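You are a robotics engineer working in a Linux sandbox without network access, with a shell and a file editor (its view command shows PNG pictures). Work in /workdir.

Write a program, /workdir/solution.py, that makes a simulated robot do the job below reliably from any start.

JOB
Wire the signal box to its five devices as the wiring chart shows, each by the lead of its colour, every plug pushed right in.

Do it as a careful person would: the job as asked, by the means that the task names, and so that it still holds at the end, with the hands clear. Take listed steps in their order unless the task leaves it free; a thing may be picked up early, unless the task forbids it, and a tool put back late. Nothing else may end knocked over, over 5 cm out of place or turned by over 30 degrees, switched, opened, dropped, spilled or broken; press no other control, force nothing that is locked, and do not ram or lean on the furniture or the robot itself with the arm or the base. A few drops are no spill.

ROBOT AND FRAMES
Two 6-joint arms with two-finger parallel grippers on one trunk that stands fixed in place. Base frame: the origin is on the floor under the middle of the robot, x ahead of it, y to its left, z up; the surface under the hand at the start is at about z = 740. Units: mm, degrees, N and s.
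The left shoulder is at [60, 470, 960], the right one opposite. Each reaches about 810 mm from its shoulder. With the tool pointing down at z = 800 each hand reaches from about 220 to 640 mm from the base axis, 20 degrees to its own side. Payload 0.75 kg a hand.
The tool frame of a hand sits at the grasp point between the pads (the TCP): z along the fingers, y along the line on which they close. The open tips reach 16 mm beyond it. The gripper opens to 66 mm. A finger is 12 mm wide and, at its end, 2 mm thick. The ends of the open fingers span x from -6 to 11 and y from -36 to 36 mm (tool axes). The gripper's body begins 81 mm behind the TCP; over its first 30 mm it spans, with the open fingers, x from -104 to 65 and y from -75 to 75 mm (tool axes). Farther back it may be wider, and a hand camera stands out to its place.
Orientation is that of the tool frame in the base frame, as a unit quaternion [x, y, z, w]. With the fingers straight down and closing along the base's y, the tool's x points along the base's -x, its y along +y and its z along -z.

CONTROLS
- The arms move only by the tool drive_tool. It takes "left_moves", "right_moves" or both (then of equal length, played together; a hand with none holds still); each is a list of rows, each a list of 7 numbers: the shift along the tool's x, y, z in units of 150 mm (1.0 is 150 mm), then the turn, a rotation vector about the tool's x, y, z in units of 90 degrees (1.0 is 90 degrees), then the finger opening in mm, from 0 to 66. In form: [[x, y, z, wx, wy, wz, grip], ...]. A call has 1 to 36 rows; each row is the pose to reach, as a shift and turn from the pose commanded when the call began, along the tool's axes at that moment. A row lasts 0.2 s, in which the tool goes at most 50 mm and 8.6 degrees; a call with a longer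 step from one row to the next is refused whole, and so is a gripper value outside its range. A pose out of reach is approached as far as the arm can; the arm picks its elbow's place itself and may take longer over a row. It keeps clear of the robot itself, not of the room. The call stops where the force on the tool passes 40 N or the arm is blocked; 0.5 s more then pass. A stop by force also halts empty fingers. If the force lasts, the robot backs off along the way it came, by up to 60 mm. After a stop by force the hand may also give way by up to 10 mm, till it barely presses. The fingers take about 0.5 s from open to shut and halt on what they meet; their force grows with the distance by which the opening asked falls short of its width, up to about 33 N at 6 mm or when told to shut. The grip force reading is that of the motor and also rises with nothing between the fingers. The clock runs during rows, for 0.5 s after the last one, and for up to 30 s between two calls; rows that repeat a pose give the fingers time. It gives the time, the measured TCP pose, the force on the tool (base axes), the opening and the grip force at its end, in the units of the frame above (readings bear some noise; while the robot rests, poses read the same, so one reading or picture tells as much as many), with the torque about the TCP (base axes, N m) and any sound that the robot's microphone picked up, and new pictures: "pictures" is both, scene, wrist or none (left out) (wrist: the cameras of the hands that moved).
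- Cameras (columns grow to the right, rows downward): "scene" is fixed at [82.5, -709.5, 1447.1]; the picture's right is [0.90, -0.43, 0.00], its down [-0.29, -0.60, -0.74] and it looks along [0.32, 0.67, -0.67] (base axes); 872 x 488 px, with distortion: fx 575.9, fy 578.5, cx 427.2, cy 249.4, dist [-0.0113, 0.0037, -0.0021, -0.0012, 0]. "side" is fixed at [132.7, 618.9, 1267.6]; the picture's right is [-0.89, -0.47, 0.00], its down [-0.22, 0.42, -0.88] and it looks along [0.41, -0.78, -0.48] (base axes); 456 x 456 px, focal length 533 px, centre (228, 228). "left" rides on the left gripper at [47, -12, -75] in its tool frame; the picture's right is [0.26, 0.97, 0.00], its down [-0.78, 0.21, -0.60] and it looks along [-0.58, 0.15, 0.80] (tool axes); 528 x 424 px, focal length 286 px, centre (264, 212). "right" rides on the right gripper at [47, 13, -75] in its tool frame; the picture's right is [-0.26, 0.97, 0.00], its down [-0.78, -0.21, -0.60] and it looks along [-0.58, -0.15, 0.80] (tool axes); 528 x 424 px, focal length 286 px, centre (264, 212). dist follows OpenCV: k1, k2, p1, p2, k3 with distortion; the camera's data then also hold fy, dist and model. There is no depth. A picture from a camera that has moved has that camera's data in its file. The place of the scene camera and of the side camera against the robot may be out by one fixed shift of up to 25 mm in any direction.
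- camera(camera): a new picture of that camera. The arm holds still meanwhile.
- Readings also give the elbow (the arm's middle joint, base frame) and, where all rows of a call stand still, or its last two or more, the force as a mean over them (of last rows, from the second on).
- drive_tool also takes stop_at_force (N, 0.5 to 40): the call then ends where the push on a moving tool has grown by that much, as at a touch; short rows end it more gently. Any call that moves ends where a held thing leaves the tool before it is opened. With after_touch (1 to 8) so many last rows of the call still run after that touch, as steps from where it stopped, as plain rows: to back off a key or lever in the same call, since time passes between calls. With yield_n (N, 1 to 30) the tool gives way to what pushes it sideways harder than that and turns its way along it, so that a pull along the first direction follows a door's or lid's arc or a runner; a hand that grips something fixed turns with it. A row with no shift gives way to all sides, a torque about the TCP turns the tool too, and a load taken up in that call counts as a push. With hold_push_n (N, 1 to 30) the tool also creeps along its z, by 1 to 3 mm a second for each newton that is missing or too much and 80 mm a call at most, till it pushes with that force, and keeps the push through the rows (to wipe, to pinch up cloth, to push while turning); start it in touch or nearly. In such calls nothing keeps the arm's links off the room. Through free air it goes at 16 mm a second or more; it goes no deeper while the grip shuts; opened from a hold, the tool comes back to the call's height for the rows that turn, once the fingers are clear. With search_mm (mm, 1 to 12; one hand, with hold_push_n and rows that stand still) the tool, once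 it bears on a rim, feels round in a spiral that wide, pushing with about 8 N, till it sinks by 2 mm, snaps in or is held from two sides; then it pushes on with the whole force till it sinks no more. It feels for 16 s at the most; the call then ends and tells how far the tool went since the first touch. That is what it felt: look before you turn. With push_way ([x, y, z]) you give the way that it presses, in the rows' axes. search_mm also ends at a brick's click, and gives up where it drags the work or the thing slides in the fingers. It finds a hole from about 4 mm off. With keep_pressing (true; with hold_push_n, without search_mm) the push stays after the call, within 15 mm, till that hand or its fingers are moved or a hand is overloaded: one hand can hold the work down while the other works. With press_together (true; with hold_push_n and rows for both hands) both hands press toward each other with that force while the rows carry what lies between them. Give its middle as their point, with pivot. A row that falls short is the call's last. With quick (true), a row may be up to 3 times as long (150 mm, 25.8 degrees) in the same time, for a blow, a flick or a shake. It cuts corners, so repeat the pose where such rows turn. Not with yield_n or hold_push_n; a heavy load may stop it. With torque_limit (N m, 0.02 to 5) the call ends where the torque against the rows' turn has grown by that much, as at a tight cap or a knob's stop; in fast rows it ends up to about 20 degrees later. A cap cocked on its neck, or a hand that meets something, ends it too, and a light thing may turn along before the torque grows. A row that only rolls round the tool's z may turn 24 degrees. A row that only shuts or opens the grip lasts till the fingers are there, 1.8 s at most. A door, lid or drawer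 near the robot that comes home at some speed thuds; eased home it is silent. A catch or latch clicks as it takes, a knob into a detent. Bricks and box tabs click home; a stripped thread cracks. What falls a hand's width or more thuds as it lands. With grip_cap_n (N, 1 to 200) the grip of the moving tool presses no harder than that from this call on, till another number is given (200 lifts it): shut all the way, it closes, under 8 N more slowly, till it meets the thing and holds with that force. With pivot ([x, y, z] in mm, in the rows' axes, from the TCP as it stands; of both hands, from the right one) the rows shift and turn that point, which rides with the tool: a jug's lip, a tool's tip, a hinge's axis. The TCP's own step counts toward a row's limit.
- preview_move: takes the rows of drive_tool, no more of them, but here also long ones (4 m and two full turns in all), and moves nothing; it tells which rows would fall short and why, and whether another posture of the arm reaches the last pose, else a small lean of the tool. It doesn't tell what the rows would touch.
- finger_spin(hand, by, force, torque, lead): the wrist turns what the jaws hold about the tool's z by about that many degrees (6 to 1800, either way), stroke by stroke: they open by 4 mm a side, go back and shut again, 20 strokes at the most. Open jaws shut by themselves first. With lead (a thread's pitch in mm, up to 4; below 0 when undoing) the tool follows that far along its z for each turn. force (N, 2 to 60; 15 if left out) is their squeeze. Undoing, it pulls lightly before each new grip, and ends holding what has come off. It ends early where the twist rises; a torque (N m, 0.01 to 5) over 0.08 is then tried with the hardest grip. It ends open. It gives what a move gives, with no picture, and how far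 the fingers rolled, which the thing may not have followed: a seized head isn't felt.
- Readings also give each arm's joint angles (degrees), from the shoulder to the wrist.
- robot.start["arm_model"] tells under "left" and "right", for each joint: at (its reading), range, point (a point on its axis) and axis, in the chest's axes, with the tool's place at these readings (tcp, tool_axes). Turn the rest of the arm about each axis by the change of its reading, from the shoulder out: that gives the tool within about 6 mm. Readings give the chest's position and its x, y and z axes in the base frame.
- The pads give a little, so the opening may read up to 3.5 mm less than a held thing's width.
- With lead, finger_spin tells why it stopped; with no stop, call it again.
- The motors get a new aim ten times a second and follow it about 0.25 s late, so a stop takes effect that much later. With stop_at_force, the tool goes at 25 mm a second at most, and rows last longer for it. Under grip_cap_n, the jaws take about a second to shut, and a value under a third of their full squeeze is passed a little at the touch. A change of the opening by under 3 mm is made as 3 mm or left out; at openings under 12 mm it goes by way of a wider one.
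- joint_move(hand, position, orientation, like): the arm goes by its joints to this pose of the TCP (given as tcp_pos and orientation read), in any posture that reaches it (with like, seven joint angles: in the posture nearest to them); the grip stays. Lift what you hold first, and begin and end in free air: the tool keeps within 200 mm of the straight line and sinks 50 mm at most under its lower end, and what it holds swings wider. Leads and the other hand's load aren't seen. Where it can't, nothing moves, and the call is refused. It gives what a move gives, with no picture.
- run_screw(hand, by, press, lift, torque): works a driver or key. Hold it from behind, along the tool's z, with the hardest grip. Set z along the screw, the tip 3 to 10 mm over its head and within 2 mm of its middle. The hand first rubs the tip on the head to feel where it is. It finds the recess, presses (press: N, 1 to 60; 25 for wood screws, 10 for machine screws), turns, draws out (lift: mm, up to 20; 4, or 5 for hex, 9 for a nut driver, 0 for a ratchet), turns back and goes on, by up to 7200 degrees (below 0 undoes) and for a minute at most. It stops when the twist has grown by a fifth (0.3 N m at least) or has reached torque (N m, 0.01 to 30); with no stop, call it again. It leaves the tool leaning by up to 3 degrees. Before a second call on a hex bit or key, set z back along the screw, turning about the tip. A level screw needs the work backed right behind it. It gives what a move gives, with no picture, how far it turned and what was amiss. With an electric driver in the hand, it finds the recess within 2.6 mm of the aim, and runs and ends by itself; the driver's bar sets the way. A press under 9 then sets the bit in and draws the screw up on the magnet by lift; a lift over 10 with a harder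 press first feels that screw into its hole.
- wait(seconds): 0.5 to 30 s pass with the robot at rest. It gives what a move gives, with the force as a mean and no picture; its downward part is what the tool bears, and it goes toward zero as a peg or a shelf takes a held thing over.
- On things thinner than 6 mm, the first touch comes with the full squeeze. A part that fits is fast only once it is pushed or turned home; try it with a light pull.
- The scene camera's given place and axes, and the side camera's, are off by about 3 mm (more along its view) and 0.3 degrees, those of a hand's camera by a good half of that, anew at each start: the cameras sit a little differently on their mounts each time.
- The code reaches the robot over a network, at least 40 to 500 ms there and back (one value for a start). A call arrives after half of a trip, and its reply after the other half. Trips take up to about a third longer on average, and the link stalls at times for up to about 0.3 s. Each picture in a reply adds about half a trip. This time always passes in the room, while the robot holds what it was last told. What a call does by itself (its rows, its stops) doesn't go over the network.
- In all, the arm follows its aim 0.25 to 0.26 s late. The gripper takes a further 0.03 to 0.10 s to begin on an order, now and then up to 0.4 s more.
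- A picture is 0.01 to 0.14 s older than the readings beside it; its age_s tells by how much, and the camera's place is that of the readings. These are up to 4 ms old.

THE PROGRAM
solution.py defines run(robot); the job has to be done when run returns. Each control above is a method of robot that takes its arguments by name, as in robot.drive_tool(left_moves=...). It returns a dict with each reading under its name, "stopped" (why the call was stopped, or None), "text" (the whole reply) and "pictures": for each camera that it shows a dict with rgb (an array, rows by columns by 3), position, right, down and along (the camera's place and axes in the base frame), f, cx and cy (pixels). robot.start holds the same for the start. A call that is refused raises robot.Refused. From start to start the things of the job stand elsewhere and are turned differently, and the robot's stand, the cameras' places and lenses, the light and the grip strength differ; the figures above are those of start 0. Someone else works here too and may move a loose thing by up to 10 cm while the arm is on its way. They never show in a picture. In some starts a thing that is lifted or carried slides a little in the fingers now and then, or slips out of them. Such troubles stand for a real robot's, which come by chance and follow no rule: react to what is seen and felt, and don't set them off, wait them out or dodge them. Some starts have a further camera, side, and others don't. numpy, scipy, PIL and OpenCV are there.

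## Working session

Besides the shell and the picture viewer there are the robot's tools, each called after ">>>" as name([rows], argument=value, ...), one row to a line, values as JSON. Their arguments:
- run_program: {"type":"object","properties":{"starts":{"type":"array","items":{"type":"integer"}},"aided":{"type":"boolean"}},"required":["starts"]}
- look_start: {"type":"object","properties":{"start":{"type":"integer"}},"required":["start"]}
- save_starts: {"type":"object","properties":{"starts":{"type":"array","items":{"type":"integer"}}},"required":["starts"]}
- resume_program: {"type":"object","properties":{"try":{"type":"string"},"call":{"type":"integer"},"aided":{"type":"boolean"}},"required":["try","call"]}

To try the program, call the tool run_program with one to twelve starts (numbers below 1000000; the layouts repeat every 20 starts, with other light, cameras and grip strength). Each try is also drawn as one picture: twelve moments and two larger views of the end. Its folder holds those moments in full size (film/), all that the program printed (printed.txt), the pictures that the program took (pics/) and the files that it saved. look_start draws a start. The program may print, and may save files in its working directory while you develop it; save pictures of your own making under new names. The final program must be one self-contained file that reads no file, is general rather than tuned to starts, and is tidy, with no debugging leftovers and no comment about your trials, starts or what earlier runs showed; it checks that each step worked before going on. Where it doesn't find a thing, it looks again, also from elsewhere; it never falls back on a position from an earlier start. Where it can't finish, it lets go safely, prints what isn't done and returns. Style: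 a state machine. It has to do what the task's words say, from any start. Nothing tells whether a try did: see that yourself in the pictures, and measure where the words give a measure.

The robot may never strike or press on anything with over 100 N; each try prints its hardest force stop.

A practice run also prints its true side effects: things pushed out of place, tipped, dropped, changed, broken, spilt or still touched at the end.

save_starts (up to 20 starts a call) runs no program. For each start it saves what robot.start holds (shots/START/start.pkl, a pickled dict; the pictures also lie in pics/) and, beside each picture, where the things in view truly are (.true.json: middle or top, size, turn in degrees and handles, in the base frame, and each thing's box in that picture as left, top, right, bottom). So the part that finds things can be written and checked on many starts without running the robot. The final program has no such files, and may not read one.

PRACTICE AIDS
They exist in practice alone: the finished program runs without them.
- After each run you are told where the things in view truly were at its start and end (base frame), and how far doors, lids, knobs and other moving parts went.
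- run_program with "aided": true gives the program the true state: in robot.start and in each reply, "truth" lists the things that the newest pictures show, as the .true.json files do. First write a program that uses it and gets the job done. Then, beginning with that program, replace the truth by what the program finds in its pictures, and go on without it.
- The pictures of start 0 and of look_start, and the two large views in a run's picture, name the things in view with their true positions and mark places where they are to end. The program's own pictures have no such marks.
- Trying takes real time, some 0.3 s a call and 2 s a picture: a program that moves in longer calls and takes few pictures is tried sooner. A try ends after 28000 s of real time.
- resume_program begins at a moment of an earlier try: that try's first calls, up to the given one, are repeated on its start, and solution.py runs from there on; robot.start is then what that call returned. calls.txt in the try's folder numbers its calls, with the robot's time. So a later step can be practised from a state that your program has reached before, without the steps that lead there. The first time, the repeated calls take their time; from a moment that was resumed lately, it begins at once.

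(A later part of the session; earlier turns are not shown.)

```bash
cd /workdir && ls && wc -l src/*.py *.py && cat src/a_head.py src/e_arm.py
```

```text
ba0.py
ba1.py
c1.py
devlib.py
e1.py
e2.py
e3.py
e4.py
e5.py
e6.py
e7.py
fitk.py
font.py
geo.py
j1.py
j2.py
j3.py
l1.py
loc.py
locs.pkl
log.py
off.py
pics
runs
shots
show.py
solution.py
src
start0
t1.py
t2.py
t3.py
t4.py
t5.py
t6.py
t7.py
v
x1.py
x2.py
   140 src/a_head.py
   236 src/b_row.py
   118 src/c_plug.py
    45 src/d_chart.py
    99 src/e_arm.py
    46 ba0.py
    40 ba1.py
    20 c1.py
    83 devlib.py
    19 e1.py
    17 e2.py
    11 e3.py
    15 e4.py
    21 e5.py
    12 e6.py
     8 e7.py
    18 fitk.py
    43 font.py
    36 geo.py
    22 j1.py
    14 j2.py
     4 j3.py
     9 l1.py
   111 loc.py
    10 log.py
    22 off.py
    15 show.py
   664 solution.py
    17 t1.py
    11 t2.py
    31 t3.py
    16 t4.py
    22 t5.py
    24 t6.py
    17 t7.py
    76 x1.py
    16 x2.py
  2128 total
"""Wires the signal box to its five devices as the wiring chart shows.

The hand cameras find the box, the devices, the chart and the plugs. The lettering and sockets of
the bolted row also serve to calibrate both arms, whose readings are degrees off. Units: mm, degrees, N.
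"""
import cv2
import numpy as np
from scipy.optimize import linear_sum_assignment, minimize

X, Y, Z = np.eye(3)
TABLE = 740.0
HUES = {'red': 358, 'orange': 26, 'yellow': 46, 'green': 148, 'blue': 218}
DEVICES = ('DOOR', 'CHUCK', 'AIR', 'LAMP', 'STOP')
PORTS = ('1', '2', '3', '4', '5')


# ------------------------------------------------------------------ geometry

def turn(vector):
    """Rotation matrix of a rotation vector."""
    return cv2.Rodrigues(np.radians(np.asarray(vector, float)))[0]


def turn_vector(matrix):
    return np.degrees(cv2.Rodrigues(matrix)[0].ravel())


def from_quaternion(quaternion):
    v, w = np.array(quaternion[:3], float), quaternion[3]
    size = max(np.linalg.norm(v), 1e-9)
    return turn(v / size * 2 * np.degrees(np.arctan2(size, w)))


def nearest_rotation(matrix):
    u, _, vt = np.linalg.svd(matrix)
    return u @ vt


def wrap(angle):
    return (angle + 180) % 360 - 180


def hand_axes(heading, tilt):
    """Tool axes with the fingers down, their tips swung forward along the heading by the tilt."""
    return turn(Z * heading) @ turn(Y * (180 - tilt))


class Chain:
    """Kinematics of one arm."""
    JOINTS = [0, 1, 3, 4, 5, 6]

    def __init__(self, start, side):
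        model, chest = start['arm_model'][side], np.array(start['chest position'])
        axes = np.array(model['axis'])[self.JOINTS]
        self.axes = axes / np.linalg.norm(axes, axis=1, keepdims=True)
        self.points = np.array(model['point'])[self.JOINTS] + chest
        self.at = np.array(model['at'])[self.JOINTS]
        self.range = np.array(model['range'])[self.JOINTS]
        self.tcp = np.array(model['tcp']) + chest
        self.tool = nearest_rotation(np.array(model['tool_axes']).T)

    def forward(self, q):
        """The tool's place and axes, and each joint's point and axis."""
        R, t, points, axes = np.eye(3), np.zeros(3), np.empty((6, 3)), np.empty((6, 3))
        for i in range(6):
            points[i], axes[i] = R @ self.points[i] + t, R @ self.axes[i]
            R = R @ turn(self.axes[i] * (q[i] - self.at[i]))
            t = points[i] - R @ self.points[i]
        return R @ self.tcp + t, R @ self.tool, points, axes

    def inverse(self, p, R, q):
        """The joint angles near q that give this pose, or None."""
        q = np.array(q, float)
        for _ in range(60):
            at, axes_now, points, axes = self.forward(q)
            error = np.r_[p - at, 3 * turn_vector(R @ axes_now.T)]
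            if np.abs(error).max() < .01:
                return q
            J = np.r_[np.radians(np.cross(axes, at - points)).T, 3 * axes.T]
            step = np.linalg.solve(J.T @ J + 1e-3 * np.eye(6), J.T @ error)
            q += step * min(1, 12 / np.abs(step).max())
        return None


# ------------------------------------------------------------------ pictures

class View:
    """One picture of a hand camera, placed by the arm's calibration."""

    def __init__(self, arm, picture):
        self.arm, self.q, self.rgb = arm, arm.q.copy(), picture['rgb']
        self.gray = cv2.cvtColor(self.rgb, cv2.COLOR_RGB2GRAY).astype(np.float32)
        self.value = self.rgb.max(2).astype(np.float32)
        self.f, self.centre = picture['f'], np.array([picture['cx'], picture['cy']]) - .5
        p, R = arm.chain.forward(self.q)[:2]
        self.mount_axes = R.T @ nearest_rotation(np.array([picture[k] for k in ('right', 'down', 'along')]).T)
        self.mount = R.T @ (np.array(picture['position']) - p)
        self.sightings = []
        self.place()

    def place(self):
        arm = self.arm
        p, self.hand_axes, points, self.joint_axes = arm.chain.forward(self.q + arm.joint_error)
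        self.hand, self.joint_points = p + arm.stand_error, points + arm.stand_error
        self.t = self.hand + self.hand_axes @ (self.mount + arm.mount_error)
        self.R = self.hand_axes @ self.mount_axes @ turn(arm.aim_error)

    def project(self, points):
        d = (np.asarray(points) - self.t) @ self.R
        return self.f * d[..., :2] / np.maximum(d[..., 2:], 1) + self.centre

    def sees(self, point, margin=8):
        u, v = self.project(point)
        h, w = self.gray.shape
        return (point - self.t) @ self.R[:, 2] > 20 and margin < u < w - margin and margin < v < h - margin

    def flatten(self, image, middle, right, down, width, height):
        """The image as it lies on a plane; right and down are the steps of one pixel there."""
        corner = middle - right * (width - 1) / 2 - down * (height - 1) / 2
        K = np.array([[self.f, 0, self.centre[0]], [0, self.f, self.centre[1]], [0, 0, 1]])
        H = K @ self.R.T @ np.c_[right, down, corner - self.t]
        flat = cv2.warpPerspective(image, H, (width, height), flags=cv2.INTER_LINEAR | cv2.WARP_INVERSE_MAP)
        flat[H[2, 0] * np.arange(width) + H[2, 1] * np.arange(height)[:, None] + H[2, 2] < 10] = 0
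        return flat

    def split_colours(self):
        """Sets how far each pixel is of each lead's colour, and how far it is dark like the fingers."""
        rgb = self.rgb.astype(np.float32)
        low = rgb[:rgb.shape[0] // 3].reshape(-1, 3)[::7]
        plain = low[(low.min(1) > .5 * low.max(1)) & (low.max(1) > .6 * np.percentile(low.max(1), 85))]
        table = np.median(plain if len(plain) > 50 else low, axis=0)
        hue, saturation, value = cv2.split(cv2.cvtColor(rgb / np.maximum(table, 1), cv2.COLOR_RGB2HSV))
        strong = np.clip((saturation - .22) / .26, 0, 1) * np.clip((saturation * value - .05) / .06, 0, 1)
        apart = np.array([np.abs(wrap(hue - h)) for h in HUES.values()])
        nearest = np.where(apart.min(0) < 35, apart.argmin(0), -1)
        self.tint = {name: strong * (nearest == i) for i, name in enumerate(HUES)}
        self.coloured = sum(self.tint.values())
        self.dark = np.clip((.42 - value) / .12, 0, 1) * (1 - self.coloured)


# ------------------------------------------------------------------ the arms

class Trouble(Exception):
    """A step did not work."""


class Arm:
    """One arm, moved by its true pose. Each joint is led by the slack that its friction takes up."""

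    def __init__(self, robot, side):
        self.robot, self.side, self.chain = robot, side, Chain(robot.start, side)
        self.errors = np.zeros(15)
        self.joint_error, self.mount_error, self.aim_error, self.stand_error = np.split(self.errors, [6, 9, 12])
        self.slack = np.array([.18, 1.1, .5, 0, .35, 0])
        self.opening = 66.
        self.read(robot.start)
        self.order = self.q.copy()

    def read(self, reply):
        side = self.side
        angles = np.array(reply[side + '_joint angles'])[Chain.JOINTS]
        q = self.chain.inverse(np.array(reply[side + '_tcp_pos']), from_quaternion(reply[side + '_orientation']), angles)
        self.q = angles if q is None or np.abs(q - angles).max() > 3 else q
        self.force, self.width = np.array(reply[side + '_ft_force']), reply[side + '_gripper_width']
        self.reply = reply

    def pose(self):
        p, R = self.chain.forward(self.q + self.joint_error)[:2]
        return p + self.stand_error, R

    def joints_for(self, p, R, near):
        q = self.chain.inverse(p - self.stand_error, R, near + self.joint_error)
        return None if q is None else q - self.joint_error

    def reaches(self, p, R):
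        """Whether it has this pose with elbow and wrist well bent."""
        wrist = p - 200 * R[:, 2] - self.chain.points[1]
        if np.linalg.norm(wrist) > 606:
            return False
        waist, heading = np.degrees([np.arctan2(wrist[1], wrist[0]), np.arctan2(-R[0, 1], R[1, 1])]) * self.chain.axes[0, 2]
        q = self.joints_for(p, R, np.array([waist, 30, 90, 0, 50, waist - heading]))
        return (q is not None and q[2] > 33 and q[4] > 10 and abs(q[3]) < 80
                and (q > self.chain.range[:, 0] + 4).all() and (q < self.chain.range[:, 1] - 4).all())

    def drive(self, poses, picture=False, **options):
        """Plays poses, given as they are read; returns a view if a picture is asked for."""
        p0, R0 = self.chain.forward(self.order)[:2]
        rows = [np.r_[R0.T @ (p - p0) / 150, turn_vector(R0.T @ R) / 90, self.opening].tolist() for p, R in poses]
        options[self.side + '_moves'] = rows
        self.read(self.robot.drive_tool(pictures='wrist' if picture else 'none', **options))
        return View(self, self.reply['pictures'][self.side]) if picture else None

    def stay(self, rows=1, **options):
        return self.drive([self.chain.forward(self.order)[:2]] * rows, **options)

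    def grip(self, opening, rows=3):
        self.opening = float(opening)
        self.stay(rows)

    def move(self, p, R, step=35., picture=False):
        """Goes straight to a true pose."""
        before, goal = self.q, self.joints_for(p, R, self.q)
        if goal is None:
            raise Trouble('a place is out of reach')
        way, old_lead = goal - before, self.order - before
        lead = np.where(np.abs(way) > .04, self.slack * np.sign(way), old_lead)
        (p1, R1), (p2, R2) = self.chain.forward(before + lead)[:2], self.chain.forward(goal + lead)[:2]
        spin = turn_vector(R2 @ R1.T)
        n = int(min(32, max(np.linalg.norm(p2 - p1) / step, np.linalg.norm(spin) / 7))) + 1
        shares = np.r_[np.linspace(0, 1, n + 1), [1] * (1 + picture)]
        view = self.drive([(p1 + s * (p2 - p1), turn(s * spin) @ R1) for s in shares], picture)
        if self.reply['stopped']:
            self.order = self.q.copy()
            raise Trouble('the arm was stopped: %s' % self.reply['stopped'])
        went = (self.q - before) * np.sign(way) > .1
        self.order = self.q + np.where(went, lead, np.clip(goal + lead - self.q, -self.slack, self.slack))
        return view

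    def settle(self, p, R, within=1., tries=4):
        """Moves until the hand is close to the pose; tells whether it is."""
        for attempt in range(tries + 1):
            at, axes = self.pose()
            if np.linalg.norm(at - p) < within and np.linalg.norm(turn_vector(R @ axes.T)) < 1:
                return True
            if attempt < tries:
                self.move(p, R, step=15.)
        return False

    def lean(self, shift):
        """Shifts the order without regard to friction, to press on something."""
        p, R = self.chain.forward(self.order)[:2]
        self.drive([(p + shift, R)] * 2)
        order = self.chain.inverse(p + shift, R, self.order)
        self.order = self.q.copy() if self.reply['stopped'] or order is None else order

    def heard(self, sound):
        return any(line.startswith('heard') and sound in line for line in self.reply['text'].split('\n'))
```

```bash
cd /workdir && cat src/b_row.py src/c_plug.py src/d_chart.py
```

```text
# ------------------------------------------------------------------ lettering

def arc(x, y, rx, ry, first, last):
    a = np.radians(np.linspace(first, last, 16))
    return list(zip(x + rx * np.cos(a), y + ry * np.sin(a)))


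CAP = 14.1
STEM = [(2.85, -1), (2.85, 15)]
FONT = {  # a bold sans: each letter as its width and its strokes
    ' ': (5.7, []),
    'A': (14.8, [[(1.6, -1), (7.1, 14), (7.7, 14), (13.1, -1)], [(4, 4.7), (10.8, 4.7)]]),
    'C': (14.8, [arc(7.9, 7.05, 5.55, 6.05, 42, 318)]),
    'D': (14.8, [STEM, [(3, 1.1)] + arc(6.6, 7.05, 5.8, 5.95, -90, 90) + [(3, 13)]]),
    'E': (13.7, [STEM, [(3, 13), (11.3, 13)], [(3, 7.1), (10.7, 7.1)], [(3, 1.1), (11.7, 1.1)]]),
    'G': (15.9, [arc(8.1, 7.05, 5.75, 6.05, 45, 305) + [(13.2, 3), (13.2, 6.3), (9.4, 6.3)]]),
    'H': (14.8, [STEM, [(11.9, -1), (11.9, 15)], [(3, 7.25), (11.9, 7.25)]]),
    'I': (5.7, [STEM]),
    'K': (14.8, [STEM, [(3.5, 5.6), (13.3, 15)], [(6.6, 8), (13.6, -1)]]),
    'L': (12.5, [STEM, [(3, 1.1), (10.8, 1.1)]]),
    'M': (17.1, [[(2.7, -1), (2.7, 14), (3.7, 14), (8.5, .3), (13.4, 14), (14.4, 14), (14.4, -1)]]),
    'N': (14.8, [[(2.7, -1), (2.7, 14), (3.3, 14), (11.5, 0), (12.1, 0), (12.1, 15)]]),
    'O': (15.9, [arc(7.95, 7.05, 5.65, 6.05, 0, 180), arc(7.95, 7.05, 5.65, 6.05, 180, 360)]),
    'P': (13.7, [STEM, [(3, 6.1)] + arc(7.7, 9.55, 3.8, 3.45, -90, 90) + [(3, 13)]]),
    'R': (14.8, [STEM, [(3, 6.5)] + arc(8.3, 9.75, 3.7, 3.25, -90, 90) + [(3, 13)], [(8.7, 6.2), (13.3, -1)]]),
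    'S': (13.7, [arc(6.7, 10.4, 4.2, 2.75, 15, 255) + arc(6.8, 4, 4.6, 3.05, 75, -165)]),
    'T': (12.5, [[(6.25, -1), (6.25, 13)], [(1.4, 13), (11.1, 13)]]),
    'U': (14.8, [[(2.7, 15)] + arc(7.35, 5.4, 4.65, 4.45, 180, 360) + [(12, 15)]]),
    '1': (11.4, [[(2.3, 10.9), (5.9, 13.4), (6.2, 13.4), (6.2, 1)], [(2.4, .9), (9.7, .9)]]),
    '2': (11.4, [arc(5.7, 10.1, 3.3, 3.05, 165, -35) + [(3, 3.4), (1.9, 1.1), (9.5, 1.1)]]),
    '3': (11.4, [arc(5.6, 10.3, 3.25, 2.85, 160, -100), arc(5.6, 4.15, 3.6, 3.2, 100, -165)]),
    '4': (11.4, [[(8.05, -1), (8.05, 14), (7.4, 14), (1.3, 4.3), (1.3, 3.9), (10.1, 3.9)]]),
    '5': (11.4, [[(8.9, 13), (3, 13), (2.5, 7.3)] + arc(5.7, 4.7, 3.65, 3.75, 125, -155)]),
}


def text_width(text):
    return sum(FONT[c][0] for c in text)


def lettering(text, height, width, step, span=None):
    """Ink picture of a text, or of a span of it, in pixels of the given step."""
    k, pad = 12, 4
    ink = np.zeros((int((CAP + 2 * pad) * k), int((text_width(text) + 2 * pad) * k)), np.uint8)
    for i, c in enumerate(text):
        for stroke in FONT[c][1]:
            for x in pad + text_width(text[:i]) + np.array([-.2, .2]):
                line = np.array([(x + a, pad + CAP - b) for a, b in stroke]) * k - .5
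                cv2.polylines(ink, [np.int32(line * 16)], False, 255, int(2.35 * k), cv2.LINE_8, 4)
    ink[:int((pad - .1) * k)] = ink[int((pad + CAP + .1) * k):] = 0
    first, last = span or (0, text_width(text))
    sx, sy = step * k * text_width(text) / width, step * k * CAP / height
    w, h = int((last - first) * k / sx + 2.4 / step), int((height + 3) / step)
    M = np.array([[sx, 0, (pad + (first + last) / 2) * k - .5 - (w - 1) / 2 * sx],
                  [0, sy, (pad + CAP / 2) * k - .5 - (h - 1) / 2 * sy]])
    ink = cv2.GaussianBlur(ink.astype(np.float32) / 255, (0, 0), .4 * sx)
    return cv2.warpAffine(ink, M, (w, h), flags=cv2.INTER_LINEAR | cv2.WARP_INVERSE_MAP)


# ------------------------------------------------------------------ the box and the devices

UNITS = ('BOX',) + DEVICES
SOCKET_HEIGHT = 42.0
PORT_PITCH = 40.0
DEVICE_LABELS = {  # letter height, width, and whether the letters on the face are light
    'DOOR': (10.2, 45.0, True), 'CHUCK': (9.3, 44.7, True), 'AIR': (11.0, 27.1, False),
    'LAMP': (11.0, 44.0, True), 'STOP': (11.0, 40.8, False)}


class Mark:
    """A socket or a piece of lettering; its offset counts from the middle of its unit's front foot."""

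    def __init__(self, unit, offset, ink, step, on_top=False, socket=None, weight=1):
        self.unit, self.offset, self.ink, self.step = unit, np.array(offset, float), np.float32(ink), step
        self.down, self.normal = (-X, Z) if on_top else (-Z, -X)
        self.socket, self.weight = socket, weight

    def scores(self, view, place, across, upward):
        """How well it matches at each shift from the place."""
        h, w = self.ink.shape
        flat = view.flatten(view.value if self.socket else view.gray, place, -Y * self.step, self.down * self.step,
                            w + 2 * int(across / self.step), h + 2 * int(upward / self.step))
        blur = max(.6, .8 * np.linalg.norm(place - view.t) / view.f / self.step)
        ink = cv2.GaussianBlur(self.ink, (0, 0), blur, borderType=cv2.BORDER_REPLICATE)
        return cv2.matchTemplate(flat, ink, cv2.TM_CCOEFF_NORMED)

    def best(self, scores, view, place):
        """The best match's score and pixel."""
        i, j = np.unravel_index(scores.argmax(), scores.shape)
        rows, columns = scores.shape
        if not (0 < i < rows - 1 and 0 < j < columns - 1):
            return 0, None
        di, dj = (.5 * (a - c) / min(a - 2 * b + c, -1e-9) for a, b, c in (scores[i - 1:i + 2, j], scores[i, j - 1:j + 2]))
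        shift = -Y * (j + dj - columns // 2) + self.down * (i + di - rows // 2)
        return scores[i, j], view.project(place + self.step * shift)


def make_marks(step, by_letter):
    marks = []

    def text(unit, words, offset, height, width, light=False, on_top=False):
        whole = text_width(words)
        spans = [(text_width(words[:i]), text_width(words[:i + 1])) for i, c in enumerate(words) if c != ' ']
        for span in spans if by_letter else [(0, whole)]:
            ink = lettering(words, height, width, step, span) * (1 if light else -1)
            middle = offset - Y * (sum(span) - whole) / 2 * width / whole
            marks.append(Mark(unit, middle, ink, step, on_top, weight=min(len(words), 3)))

    def socket(unit, name, y):
        n = int(8.5 / step)
        radius = np.hypot(*np.mgrid[-n:n + 1, -n:n + 1]) * step
        hole, rim = (np.clip((r - radius) / step + .5, 0, 1) for r in (5.05, 5.9))
        ink = rim - hole if unit == 'LAMP' else -hole
        marks.append(Mark(unit, (0, y, SOCKET_HEIGHT), ink, step, socket=name))

    for name, (height, width, light) in DEVICE_LABELS.items():
        socket(name, name, 0)
        text(name, name, np.array([0, .2, 15.3]), height, width, light)
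        if by_letter:
            text(name, name, np.array([12.7, .2, 70.3]), height, width, on_top=True)
    for i, port in enumerate(PORTS):
        y = PORT_PITCH * (2 - i)
        socket('BOX', port, y)
        text('BOX', port, np.array([0, y + .15, 64.4]), 13.4, 11)
        if by_letter:
            text('BOX', port, np.array([16.3, y + .15, 80.3]), 15.6, 13, on_top=True)
    text('BOX', 'CELL SIGNALS', np.array([0, .1, 14.15]), 9, 90.3)
    return marks


class Row:
    """Where the box and the devices stand, fitted together with the errors of both arms."""
    ARM_SPREAD = np.r_[2, 1.5, 1.5, 5, 2, 5, [2] * 3, [.2] * 3, [4] * 3]

    def __init__(self, arms):
        self.arms, self.views = arms, []
        self.words, self.letters = make_marks(1., False), make_marks(.35, True)
        self.sockets = {m.socket: m for m in self.letters if m.socket}
        self.face, self.y = None, {}

    def place(self, mark):
        return np.array([self.face, self.y[mark.unit], TABLE]) + mark.offset

    def socket(self, name):
        return self.place(self.sockets[name])

    def search(self, view):
        """Looks for the units anywhere ahead, with the arm not yet calibrated."""
        R, t, best = view.R, view.t, None
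        for roll in (-8, -4, 0, 4, 8):
            view.R, view.t = turn(X * roll) @ R, view.hand + turn(X * roll) @ (t - view.hand)
            for face in view.hand[0] + np.arange(80, 281, 25):
                foot = np.array([face, view.t[1], TABLE])
                scores = [m.scores(view, foot + m.offset, 220, 35) for m in self.words]
                votes = {unit: cv2.blur(sum(m.weight * cv2.dilate(np.clip(s - .5, 0, 1), np.ones((5, 5)))
                                            for m, s in zip(self.words, scores) if m.unit == unit), (5, 5))
                         for unit in UNITS}
                total = cv2.dilate(np.array([v.max(1) for v in votes.values()]), np.ones((1, 7))).sum(0)
                if best is None or total.max() > best[0]:
                    best = total.max(), total.argmax(), foot, scores, votes, view.R, view.t
        _, level, foot, scores, votes, view.R, view.t = best
        rows, columns = np.indices(scores[0].shape)
        for unit, vote in votes.items():
            i, j = np.unravel_index(np.where(np.abs(rows - level) < 7, vote, 0).argmax(), vote.shape)
            if vote[i, j] < (2 if unit == 'BOX' else .9):
                continue
            near = np.hypot(rows - i, columns - j) < 7
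            for mark, score in zip(self.words, scores):
                if mark.unit == unit:
                    match, pixel = mark.best(np.where(near, score, score - 1), view, foot + mark.offset)
                    if match > .65:
                        view.sightings.append((mark, pixel))
            self.y.setdefault(unit, foot[1] - (j - vote.shape[1] // 2))
            self.face = self.face or foot[0]
        view.place()
        self.views.append(view)

    def measure(self, view, reach=4.):
        """Finds the single letters and sockets near where they are expected."""
        view.sightings = []
        for mark in self.letters:
            if mark.unit not in self.y:
                continue
            place = self.place(mark)
            distance = np.linalg.norm(view.t - place)
            if view.sees(place) and distance < 400 and (view.t - place) @ mark.normal > .35 * distance:
                match, pixel = mark.best(mark.scores(view, place, reach, reach), view, place)
                if match > .72:
                    view.sightings.append((mark, pixel))
        if view not in self.views:
            self.views.append(view)

    def misses(self, view):
        """How many pixels each sighting lies off."""
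        return np.array([np.linalg.norm(view.project(self.place(m)) - pixel) for m, pixel in view.sightings])

    def adjust(self, noises):
        """Robust Gauss-Newton steps over all sightings, one for each pixel noise given."""
        size = len(self.ARM_SPREAD)
        for noise in noises:
            prior = np.r_[np.tile(self.ARM_SPREAD ** -2., 2), np.full(1 + len(UNITS), 1e-4)]
            A, b = np.diag(prior), -prior * np.r_[self.arms[0].errors, self.arms[1].errors, np.zeros(1 + len(UNITS))]
            for view in (v for v in self.views if v.sightings):
                P = np.array([self.place(m) for m, _ in view.sightings])
                d, n, first = (P - view.t) @ view.R, len(P), size * self.arms.index(view.arm)
                moves = np.zeros((n, len(b), 3))
                moves[:, first:first + size] = np.concatenate([
                    -np.radians(np.cross(view.joint_axes, P[:, None] - view.joint_points)) @ view.R,
                    np.tile(-view.hand_axes.T @ view.R, (n, 1, 1)),
                    np.radians(np.cross(d[:, None], np.eye(3))),
                    np.tile(-view.R, (n, 1, 1))], axis=1)
                moves[:, 2 * size] = X @ view.R
                moves[range(n), [2 * size + 1 + UNITS.index(m.unit) for m, _ in view.sightings]] = Y @ view.R
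                depth = d[:, None, 2:]
                J = view.f * (moves[..., :2] - moves[..., 2:] * d[:, None, :2] / depth) / depth
                error = np.array([pixel for _, pixel in view.sightings]) - view.project(P)
                weight = 1 / (noise ** 2 + (error ** 2).sum(1) / 4)
                A += np.einsum('n,nik,njk->ij', weight, J, J, optimize=True)
                b += np.einsum('n,nik,nk->i', weight, J, error)
            step = np.linalg.solve(A, b)
            for i, arm in enumerate(self.arms):
                arm.errors += step[i * size:(i + 1) * size]
            self.face += step[2 * size]
            for unit in self.y:
                self.y[unit] += step[2 * size + 1 + UNITS.index(unit)]
            for view in self.views:
                view.place()

    def calibrate(self):
        self.adjust((30, 15, 8, 4, 2, 1.5, 1.5))
        for reach in (4., 2.5):
            for view in self.views:
                self.measure(view, reach)
            self.adjust((2, 1, .5, .5))


# ------------------------------------------------------------------ plugs

PLUG_HALF = 8.0         # half the body's thickness
PLUG_TIP = 22.5         # from the plug's middle to the end of its pin
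PIN_LENGTH = 10.0
BODY_MIDDLE = -10.0     # along the plug from its middle
RING = np.array([(np.cos(a), np.sin(a)) for a in np.arange(12) * np.pi / 6])


def rounded_box(first, last, half, radius):
    """Points on the skin of a box with rounded edges."""
    ways = [(np.sin(a), np.cos(a) * c, np.cos(a) * s) for a in np.radians([-90, -60, -30, 0, 30, 60, 90]) for c, s in RING]
    ways, inner = np.round(ways, 6), half - radius
    return np.array([(x, y, z) + radius * w for w in ways
                     for x in (first + radius, last - radius) for y in (-inner, inner) for z in (-inner, inner)
                     if w @ X * (x - (first + last) / 2) >= 0 and w @ Y * y >= 0 and w @ Z * z >= 0])


def cone(*sections):
    return np.array([(x, r * c, r * s) for x, r in sections for c, s in RING])


COLOURED_PARTS = (rounded_box(-22.5, 2.5, PLUG_HALF, 4.5), cone((-22, 5), (-32.5, 3)), cone((-32, 2.25), (-37, 2.25)))
METAL_PARTS = (cone((2.5, 7.6), (12.5, 7.6)), cone((12.5, 4.5), (PLUG_TIP, 4.5)))


class Plug:
    """A plug's pose: its middle, and its axes with x toward the pin."""

    def __init__(self, colour, middle, axes):
        self.colour, self.middle, self.axes = colour, np.array(middle, float), axes

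    @property
    def heading(self):
        return np.degrees(np.arctan2(self.axes[1, 0], self.axes[0, 0]))

    def along(self, distance):
        return self.middle + distance * self.axes[:, 0]

    def moved(self, change):
        """Shifted and turned about the body's middle, in its own axes."""
        axes = self.axes @ turn(change[3:])
        return Plug(self.colour, self.along(BODY_MIDDLE) + self.axes @ change[:3] - BODY_MIDDLE * axes[:, 0], axes)


class Patch:
    """The piece of a picture around a plug, in which its outline is fitted to its colour."""

    def __init__(self, view, plug):
        self.view = view
        middle = plug.along(BODY_MIDDLE)
        self.scale = ((middle - view.t) @ view.R[:, 2]) / view.f * 3
        self.size = 270
        self.corner = view.project(middle) - self.size / 2 / self.scale
        M = np.c_[np.eye(2) / self.scale, self.corner]

        def cut(image, border):
            return cv2.warpAffine(image, M, (self.size,) * 2, flags=cv2.INTER_LINEAR | cv2.WARP_INVERSE_MAP, borderValue=border)
        self.own = cut(view.tint[plug.colour], 0)
        self.hidden = cut(view.dark + view.coloured - view.tint[plug.colour], 1)
        self.gain = np.float32(2 * self.own - 1 + .8 * self.hidden)

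    def outline(self, plug, parts):
        mask = np.zeros((self.size,) * 2, np.uint8)
        for part in parts:
            pixels = (self.view.project(plug.middle + part @ plug.axes.T) - self.corner) * self.scale
            cv2.fillConvexPoly(mask, cv2.convexHull(np.int32(pixels * 16)), 1, cv2.LINE_8, 4)
        return mask

    def score(self, plug):
        """Square millimetres of the plug's colour within its outline, less those of the background."""
        mask = self.outline(plug, COLOURED_PARTS)
        return cv2.mean(self.gain, mask)[0] * cv2.countNonZero(mask) / 9

    def fit(self, plug, spreads):
        """The best pose near the given one; spreads tells how far each shift and turn may be off."""
        spreads = np.array(spreads, float)
        free = np.eye(6)[spreads > 0] * spreads
        steps = np.minimum(1, np.array([2, 2, 2, 8, 8, 8])[spreads > 0] / spreads[spreads > 0])
        x = np.zeros(len(free))
        for size in (1, .5):
            x = minimize(lambda x: 3 * x @ x - self.score(plug.moved(x @ free)), x, method='Nelder-Mead', options={
                'initial_simplex': x + np.r_[[0 * x], size * np.diag(steps)], 'xatol': .01, 'fatol': .3, 'maxfev': 300}).x
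        return plug.moved(x @ free)

    def shares(self, plug):
        """Shares of the outline in the plug's colour and in plain background, and of its rim in that colour."""
        mask = self.outline(plug, COLOURED_PARTS)
        rim = cv2.dilate(mask, np.ones((25, 25))) - cv2.dilate(mask, np.ones((7, 7)))
        own, hidden = cv2.mean(self.own, mask)[0], cv2.mean(self.hidden, mask)[0]
        return own, 1 - own - hidden, cv2.mean(self.own, rim)[0]


def plugs_on_table(view, colour, face):
    """The plugs of a colour that lie in view, before the row's face."""
    size, level = 500, TABLE + PLUG_HALF
    middle = np.array([face - size / 2 - 8, view.t[1], level])
    flat = view.flatten(view.tint[colour], middle, X, Y, size, size)
    depth = cv2.distanceTransform(cv2.morphologyEx(np.uint8(flat > .5), cv2.MORPH_CLOSE, np.ones((3, 3))), cv2.DIST_L2, 5)
    depth, found = cv2.GaussianBlur(depth, (0, 0), 1.5), []
    for _ in range(6):
        _, top, _, at = cv2.minMaxLoc(depth)
        if top < 3.6:
            break
        cv2.circle(depth, at, 15, 0, -1)
        body = middle + np.r_[np.array(at) - (size - 1) / 2, 0]
        if np.linalg.norm(body - view.t) > 420 or body[0] - view.t[0] > 2.2 * (view.t[2] - level):
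            continue
        guesses = [Plug(colour, body - BODY_MIDDLE * R[:, 0], R) for R in (turn(Z * h) for h in range(0, 360, 20))]
        patch = Patch(view, guesses[0])
        guess = max(guesses, key=patch.score)
        plug = max((patch.fit(guess.moved(np.r_[np.zeros(5), flip]), (8, 8, 0, 0, 0, 30)) for flip in (0, 180)), key=patch.score)
        plug.own, plug.bare, plug.spill = patch.shares(plug)
        plug.view = view
        found.append(plug)
    return found


# ------------------------------------------------------------------ the chart

def read_chart(view, face, votes):
    """Reads what stands at the two ends of each coloured line; keeps the best match of each pair in votes."""
    middle = np.array([face + 210, view.t[1], TABLE + 160])
    down = turn(Y * 30) @ -Z
    gray = view.flatten(view.gray, middle, -Y, down, 900, 500)
    for colour in HUES:
        tint = view.flatten(view.tint[colour], middle, -Y, down, 900, 500)
        count, labels, boxes, _ = cv2.connectedComponentsWithStats(np.uint8(tint > .4))
        for label in (k for k in range(1, count) if boxes[k, 2] > 110 and boxes[k, 3] < .5 * boxes[k, 2]):
            rows, columns = np.nonzero(labels == label)
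            slope = np.degrees(np.arctan(np.polyfit(columns, rows, 1)[0]))
            for names, end, middle_at, width in ((PORTS, columns.min(), -25, 44), (DEVICES, columns.max(), 58, 150)):
                at = float(end), float(rows[np.abs(columns - end) < 6].mean())
                M = cv2.getRotationMatrix2D(at, slope, 1)
                M[:, 2] += np.array([width / 2 - middle_at, 24]) - at
                field = cv2.warpAffine(gray, M, (width, 48))
                for name in names:
                    votes[colour, name] = max(votes.get((colour, name), 0), text_match(field, name))


def text_match(field, text):
    best = 0
    for height in np.geomspace(15, 30, 11):
        for stretch in (.92, 1, 1.08):
            ink = cv2.GaussianBlur(lettering(text, height, stretch * height / CAP * text_width(text), 1.), (0, 0), 1)
            if ink.shape[1] < field.shape[1]:
                best = max(best, cv2.matchTemplate(field, -ink, cv2.TM_CCOEFF_NORMED).max())
    return best


def wiring_from(votes):
    """Each colour's port and device, or None while the chart is not read beyond doubt."""
    wiring = {colour: [] for colour in HUES}
    for names in (PORTS, DEVICES):
        table = np.array([[votes.get((colour, name), 0) for name in names] for colour in HUES])
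        rows, columns = linear_sum_assignment(-table)
        if table[rows, columns].min() < .7 or (table.argmax(1) != columns).any():
            return None
        for colour, column in zip(HUES, columns):
            wiring[colour].append(names[column])
    return wiring
```

```bash
cd /workdir && cat x1.py log.py off.py j1.py x2.py
```

```text
def P(*a): print(*a)
def run(robot):
    robot=Log(robot); np.set_printoptions(precision=1,suppress=True,linewidth=200,sign=' ')
    Lf,Rt=Arm(robot,'left'),Arm(robot,'right');row=Row([Lf,Rt]);seen=[];views=[]
    home={'left':[330,330,1000.],'right':[330,-420,1000.]}
    park=lambda a:a.move(np.array(home[a.side]),hand_axes(0,10))
    park(Lf)
    for a,poses in((Rt,[(400,-420,900,0,10),(400,-270,930,15,5),(400,-130,890,10,15),(370,-130,1000,10,20)]),(Lf,[(400,200,900,0,10),(400,60,930,-15,5),(430,110,860,-5,20)])):
        for x,y,z,h,t in poses:
            v=a.move(np.array([x,y,z],float),hand_axes(h,t),picture=True);row.search(v);v.split_colours();views.append(v)
            P(robot.n-1,len(v.sightings),sorted({m.unit for m,_ in v.sightings}))
        park(a)
    row.calibrate();P(row.face,row.y,Lf.errors,Rt.errors,[len(v.sightings) for v in views])
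    votes={}
    for v in views[2:4]: read_chart(v,row.face,votes)
    P(wiring_from(votes))
    def truth(a,c,near):
        T=[t for t in a.reply.get('truth',[]) if t['name']==c+' plug']
        if T:
            t=min(T,key=lambda t:np.linalg.norm(np.array(t['centre'])-near));return np.array(t['centre'])+[row.face-545,0,0],wrap(t['yaw']+90),t['tilt']
    def good(v,c): return [p for p in plugs_on_table(v,c,row.face) if p.own>.7 and p.bare<.2 and p.spill<.15]
    def settle(a,p,R,within,tries=4):
        o=[]
        for i in range(tries+1):
            e=a.pose()[0]-p;o.append(e)
            if a.settle(p,R,within,0) or i==tries:break
            a.move(p,R,step=15.)
        P('   settle',robot.n-1,*o,'F',a.force)
    for a,c,s,pick,mode in((Rt,'red','STOP',min,0),(Rt,'blue','AIR',min,1),(Lf,'green','CHUCK',min,0),(Rt,'orange','5',min,1),(Rt,'red','4',max,2),(Rt,'orange','LAMP',max,2)):
      try:
        cand=[p for v in views for p in good(v,c)]
        plug=pick(cand,key=lambda p:p.middle[1]);tilt=24 if c=='orange' else 20
        def hand(plug):
            R=hand_axes(plug.heading,tilt);p=plug.along(-13);p[2]=TABLE+17;return p,R
        if not a.reaches(*hand(plug)): tilt=13
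        P('==',c,s,plug.middle,round(plug.heading),tilt,a.reaches(*hand(plug)))
        p,R=hand(plug);a.opening=66.
        v=a.move(p-R[:,2]*85,R,picture=True);row.measure(v);row.adjust((1,.5));v.split_colours()
        plug=min(good(v,c),key=lambda q:np.linalg.norm(q.middle-plug.middle));P('  close',robot.n-1,plug.middle,round(plug.heading,1),truth(a,c,plug.middle))
        p,R=hand(plug);a.opening=28.
        settle(a,p-R[:,2]*24,R,1.)
        for dz in(4,1,-1,-3):
            a.move(p+Z*dz,R,step=10.);P('   down',dz,a.pose()[0]-p,a.force)
        a.grip(0,4);P('   width',a.width,a.reply[a.side+'_gripper_force'],a.pose()[0]-p)
        at,Ra=a.pose();mid=plug.middle+Ra[:,1]*((at-plug.middle)@Ra[:,1])
        held=Plug(c,Ra.T@(mid-at),Ra.T@turn(Z*np.degrees(np.arctan2(-Ra[0,1],Ra[1,1]))))
        a.move(p-R[:,2]*75,R)
        def aim(tip):
            R=held.axes.T;return tip-R@held.along(PLUG_TIP),R
        S=row.socket(s)
        a.move(*aim(S+[-35,0,40]));a.move(*aim(S+[-18,0,0]))
        v=a.stay(picture=True);row.measure(v);P('   marks',len(v.sightings),row.misses(v));row.adjust((1,.5));v.split_colours()
        g=Plug(c,v.hand+v.hand_axes@held.middle,v.hand_axes@held.axes);pa=Patch(v,g);f=pa.fit(g,(3,1,3,0,4,1))
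        P('   held',robot.n-1,g.middle,f.middle,turn_vector(f.axes),np.array(pa.shares(f))*100,truth(a,c,f.middle))
        held=Plug(c,v.hand_axes.T@(f.middle-v.hand),v.hand_axes.T@f.axes);S=row.socket(s)
        def tip():
            at,Ra=a.pose();return at+Ra@held.along(PLUG_TIP)-S
        settle(a,*aim(S+[-4,0,0]),.6,5)
        def rep(n): P('   ',n,robot.n-1,'t',a.reply['time'],tip(),a.force,a.reply['stopped'],a.heard('snap'),[l for l in a.reply['text'].split('\n') if not l.startswith(('left','right','chest','time','heard'))])
        snap=False
        if mode<2:
            way=(a.pose()[1].T@X).tolist()
            a.stay(10,hold_push_n=26,push_way=way,**({'search_mm':5} if mode else {}));a.order=a.q.copy();rep('push');snap=a.heard('snap')
        else:
            a.move(*aim(S+[4,0,0]),step=3.);rep('in')
        for k in range(10):
            if snap or a.force[0]<-30:break
            a.lean(X*2.5);rep('lean');snap=a.heard('snap')
        at,Ra=a.pose()
        a.lean(a.chain.forward(a.q)[0]-a.chain.forward(a.order)[0]);rep('relax')
        a.grip(28);a.move(at-Ra[:,2]*70,Ra);a.opening=66.
        v=a.move(at-Ra[:,2]*75-X*20,Ra,picture=True);row.measure(v);row.adjust((1,.5));P('   end',robot.n-1,truth(a,c,S),S)
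        if a is Lf or s=='AIR': park(a)
      except (Trouble,ValueError) as e:
        P('TROUBLE',e);a.grip(40);a.move(a.pose()[0]+Z*60,a.pose()[1]);park(a)
    park(Rt)
import pickle
class Log:
    def __init__(s,robot):
        s.r=robot; s.start=robot.start; s.Refused=robot.Refused; s.n=0; s.f=open('log.pkl','wb'); s._w('start',{},robot.start)
    def _w(s,name,kw,r):
        pickle.dump((name,kw,r),s.f); s.f.flush(); s.n+=1
    def __getattr__(s,name):
        def call(**kw):
            r=getattr(s.r,name)(**kw); s._w(name,kw,r); return r
        return call
"""offline helpers"""
import sys,glob,time
import geo
from geo import load,save,grid,up,lab
src=''.join(open(f).read() for f in sorted(glob.glob('/workdir/src/*.py')))
exec(compile(src,'sol','exec'))
np.set_printoptions(precision=2,suppress=True,linewidth=220,sign=' ')
class FakeArm:
    def __init__(s,start,side):
        s.side=side;s.chain=Chain(start,side);s.errors=np.zeros(15)
        s.joint_error,s.mount_error,s.aim_error,s.stand_error=np.split(s.errors,[6,9,12])
    def read(s,r):
        q=np.array(r[s.side+'_joint angles'])[Chain.JOINTS]
        s.q=s.chain.inverse(np.array(r[s.side+'_tcp_pos']),from_quaternion(r[s.side+'_orientation']),q)
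def views_of(L):
    arms={s:FakeArm(L[0][2],s) for s in('left','right')};V={}
    for i,(n,kw,r) in enumerate(L):
        if 'left_tcp_pos' in r:
            for a in arms.values(): a.read(r)
        for c in r.get('pictures',{}):
            if c in arms and i: V[i]=View(arms[c],r['pictures'][c]);V[i].truth=r.get('truth',[]);V[i].i=i
    return arms,V
from off import *
def track(run):
    L=load(run);arms={s:FakeArm(L[0][2],s) for s in('left','right')};cmd={};out={s:[] for s in arms}
    for s,a in arms.items(): a.read(L[0][2]);cmd[s]=a.chain.forward(a.q)[:2]
    for i,(n,kw,r) in enumerate(L):
        if i==0 or 'left_tcp_pos' not in r: continue
        for s,a in arms.items():
            q0=a.q;a.read(r);rows=kw.get(s+'_moves')
            if not rows: continue
            w=np.array(rows[-1]);p,R=cmd[s];cmd[s]=p+R@w[:3]*150,R@turn(w[3:6]*90)
            flag=''
            if 'now the measured' in r['text']: cmd[s]=a.chain.forward(a.q)[:2];flag='reset'
            elif 'hold_push_n' in kw: flag='LOST'
            qc=a.chain.inverse(*cmd[s],a.q)
            p,R,pts,ax=a.chain.forward(a.q)
            F=np.array(r.get(s+'_mean force',r[s+'_ft_force']));T=np.array(r[s+'_wrist_torque'])
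            tau=-(np.cross(ax,p-pts)@F/1000+ax@T)
            out[s].append(dict(i=i,q=a.q,dq=a.q-q0,lead=qc-a.q if qc is not None else np.full(6,np.nan),tau=tau,F=F,flag=flag,p=p,n=len(rows)))
    return out
if __name__=='__main__':
    o=track(sys.argv[1])[sys.argv[2]]
    for d in o[int(sys.argv[3]):int(sys.argv[4])]: print('%3d'%d['i'],'%2d'%d['n'],'dq',*['%6.2f'%x for x in d['dq'][[0,1,2,3,4]]],' lead',*['%5.2f'%x for x in d['lead']],' tau',*['%5.2f'%x for x in d['tau']],d['flag'])
def run(robot):
    robot=Log(robot); np.set_printoptions(precision=2,suppress=True,linewidth=200,sign=' ')
    Lf,a=Arm(robot,'left'),Arm(robot,'right')
    Lf.move(np.array([330,330,1000.]),hand_axes(0,10))
    def go(q,n=1,rest=1):
        (p0,R0),(p,R)=a.chain.forward(a.order)[:2],a.chain.forward(q)[:2];sp=turn_vector(R@R0.T)
        a.drive([(p0+s*(p-p0),turn(s*sp)@R0) for s in list(np.linspace(0,1,n+1)[1:])+[1]*rest]);a.order=q.copy()
    q0=a.joints_for(np.array([480,-200,830.]),hand_axes(0,20),a.q);go(q0,14)
    for j in range(6):
        st=[.15,.4,.25,.3,.25,.3][j]
        for k in list(range(1,6))+list(range(4,-6,-1))+list(range(-4,1)):
            q=q0.copy();q[j]+=st*k;go(q,1,2)
    rng=np.random.default_rng(0)
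    for k in range(40):
        go(q0+rng.uniform(-1,1,6)*[.6,1.8,1.,.5,.8,.5],1,2)
    for k in range(6): a.stay(5)
```

```bash
cd /workdir && ls runs && python j1.py runs/010_start14 right 0 170 2>&1 | cut -c1-170
```

```text
002_start0
003_start0
004_start0
005_start0
005_start16
005_start3
005_start9
006_start0
007_start0
008_start0
009_start0
009_start1
009_start14
010_start1
010_start14
Traceback (most recent call last):
  File "/workdir/j1.py", line 21, in <module>
    o=track(sys.argv[1])[sys.argv[2]]
      ~~~~~^^^^^^^^^^^^^
  File "/workdir/j1.py", line 3, in track
    L=load(run);arms={s:FakeArm(L[0][2],s) for s in('left','right')};cmd={};out={s:[] for s in arms}
  File "/workdir/geo.py", line 24, in load
    p=sorted(glob.glob(f'/workdir/runs/{run}*'))[0]
      ~~~~~~~~~~~~~~~~~~~~~~~~~~~~~~~~~~~~~~~~~~^^^
IndexError: list index out of range
```

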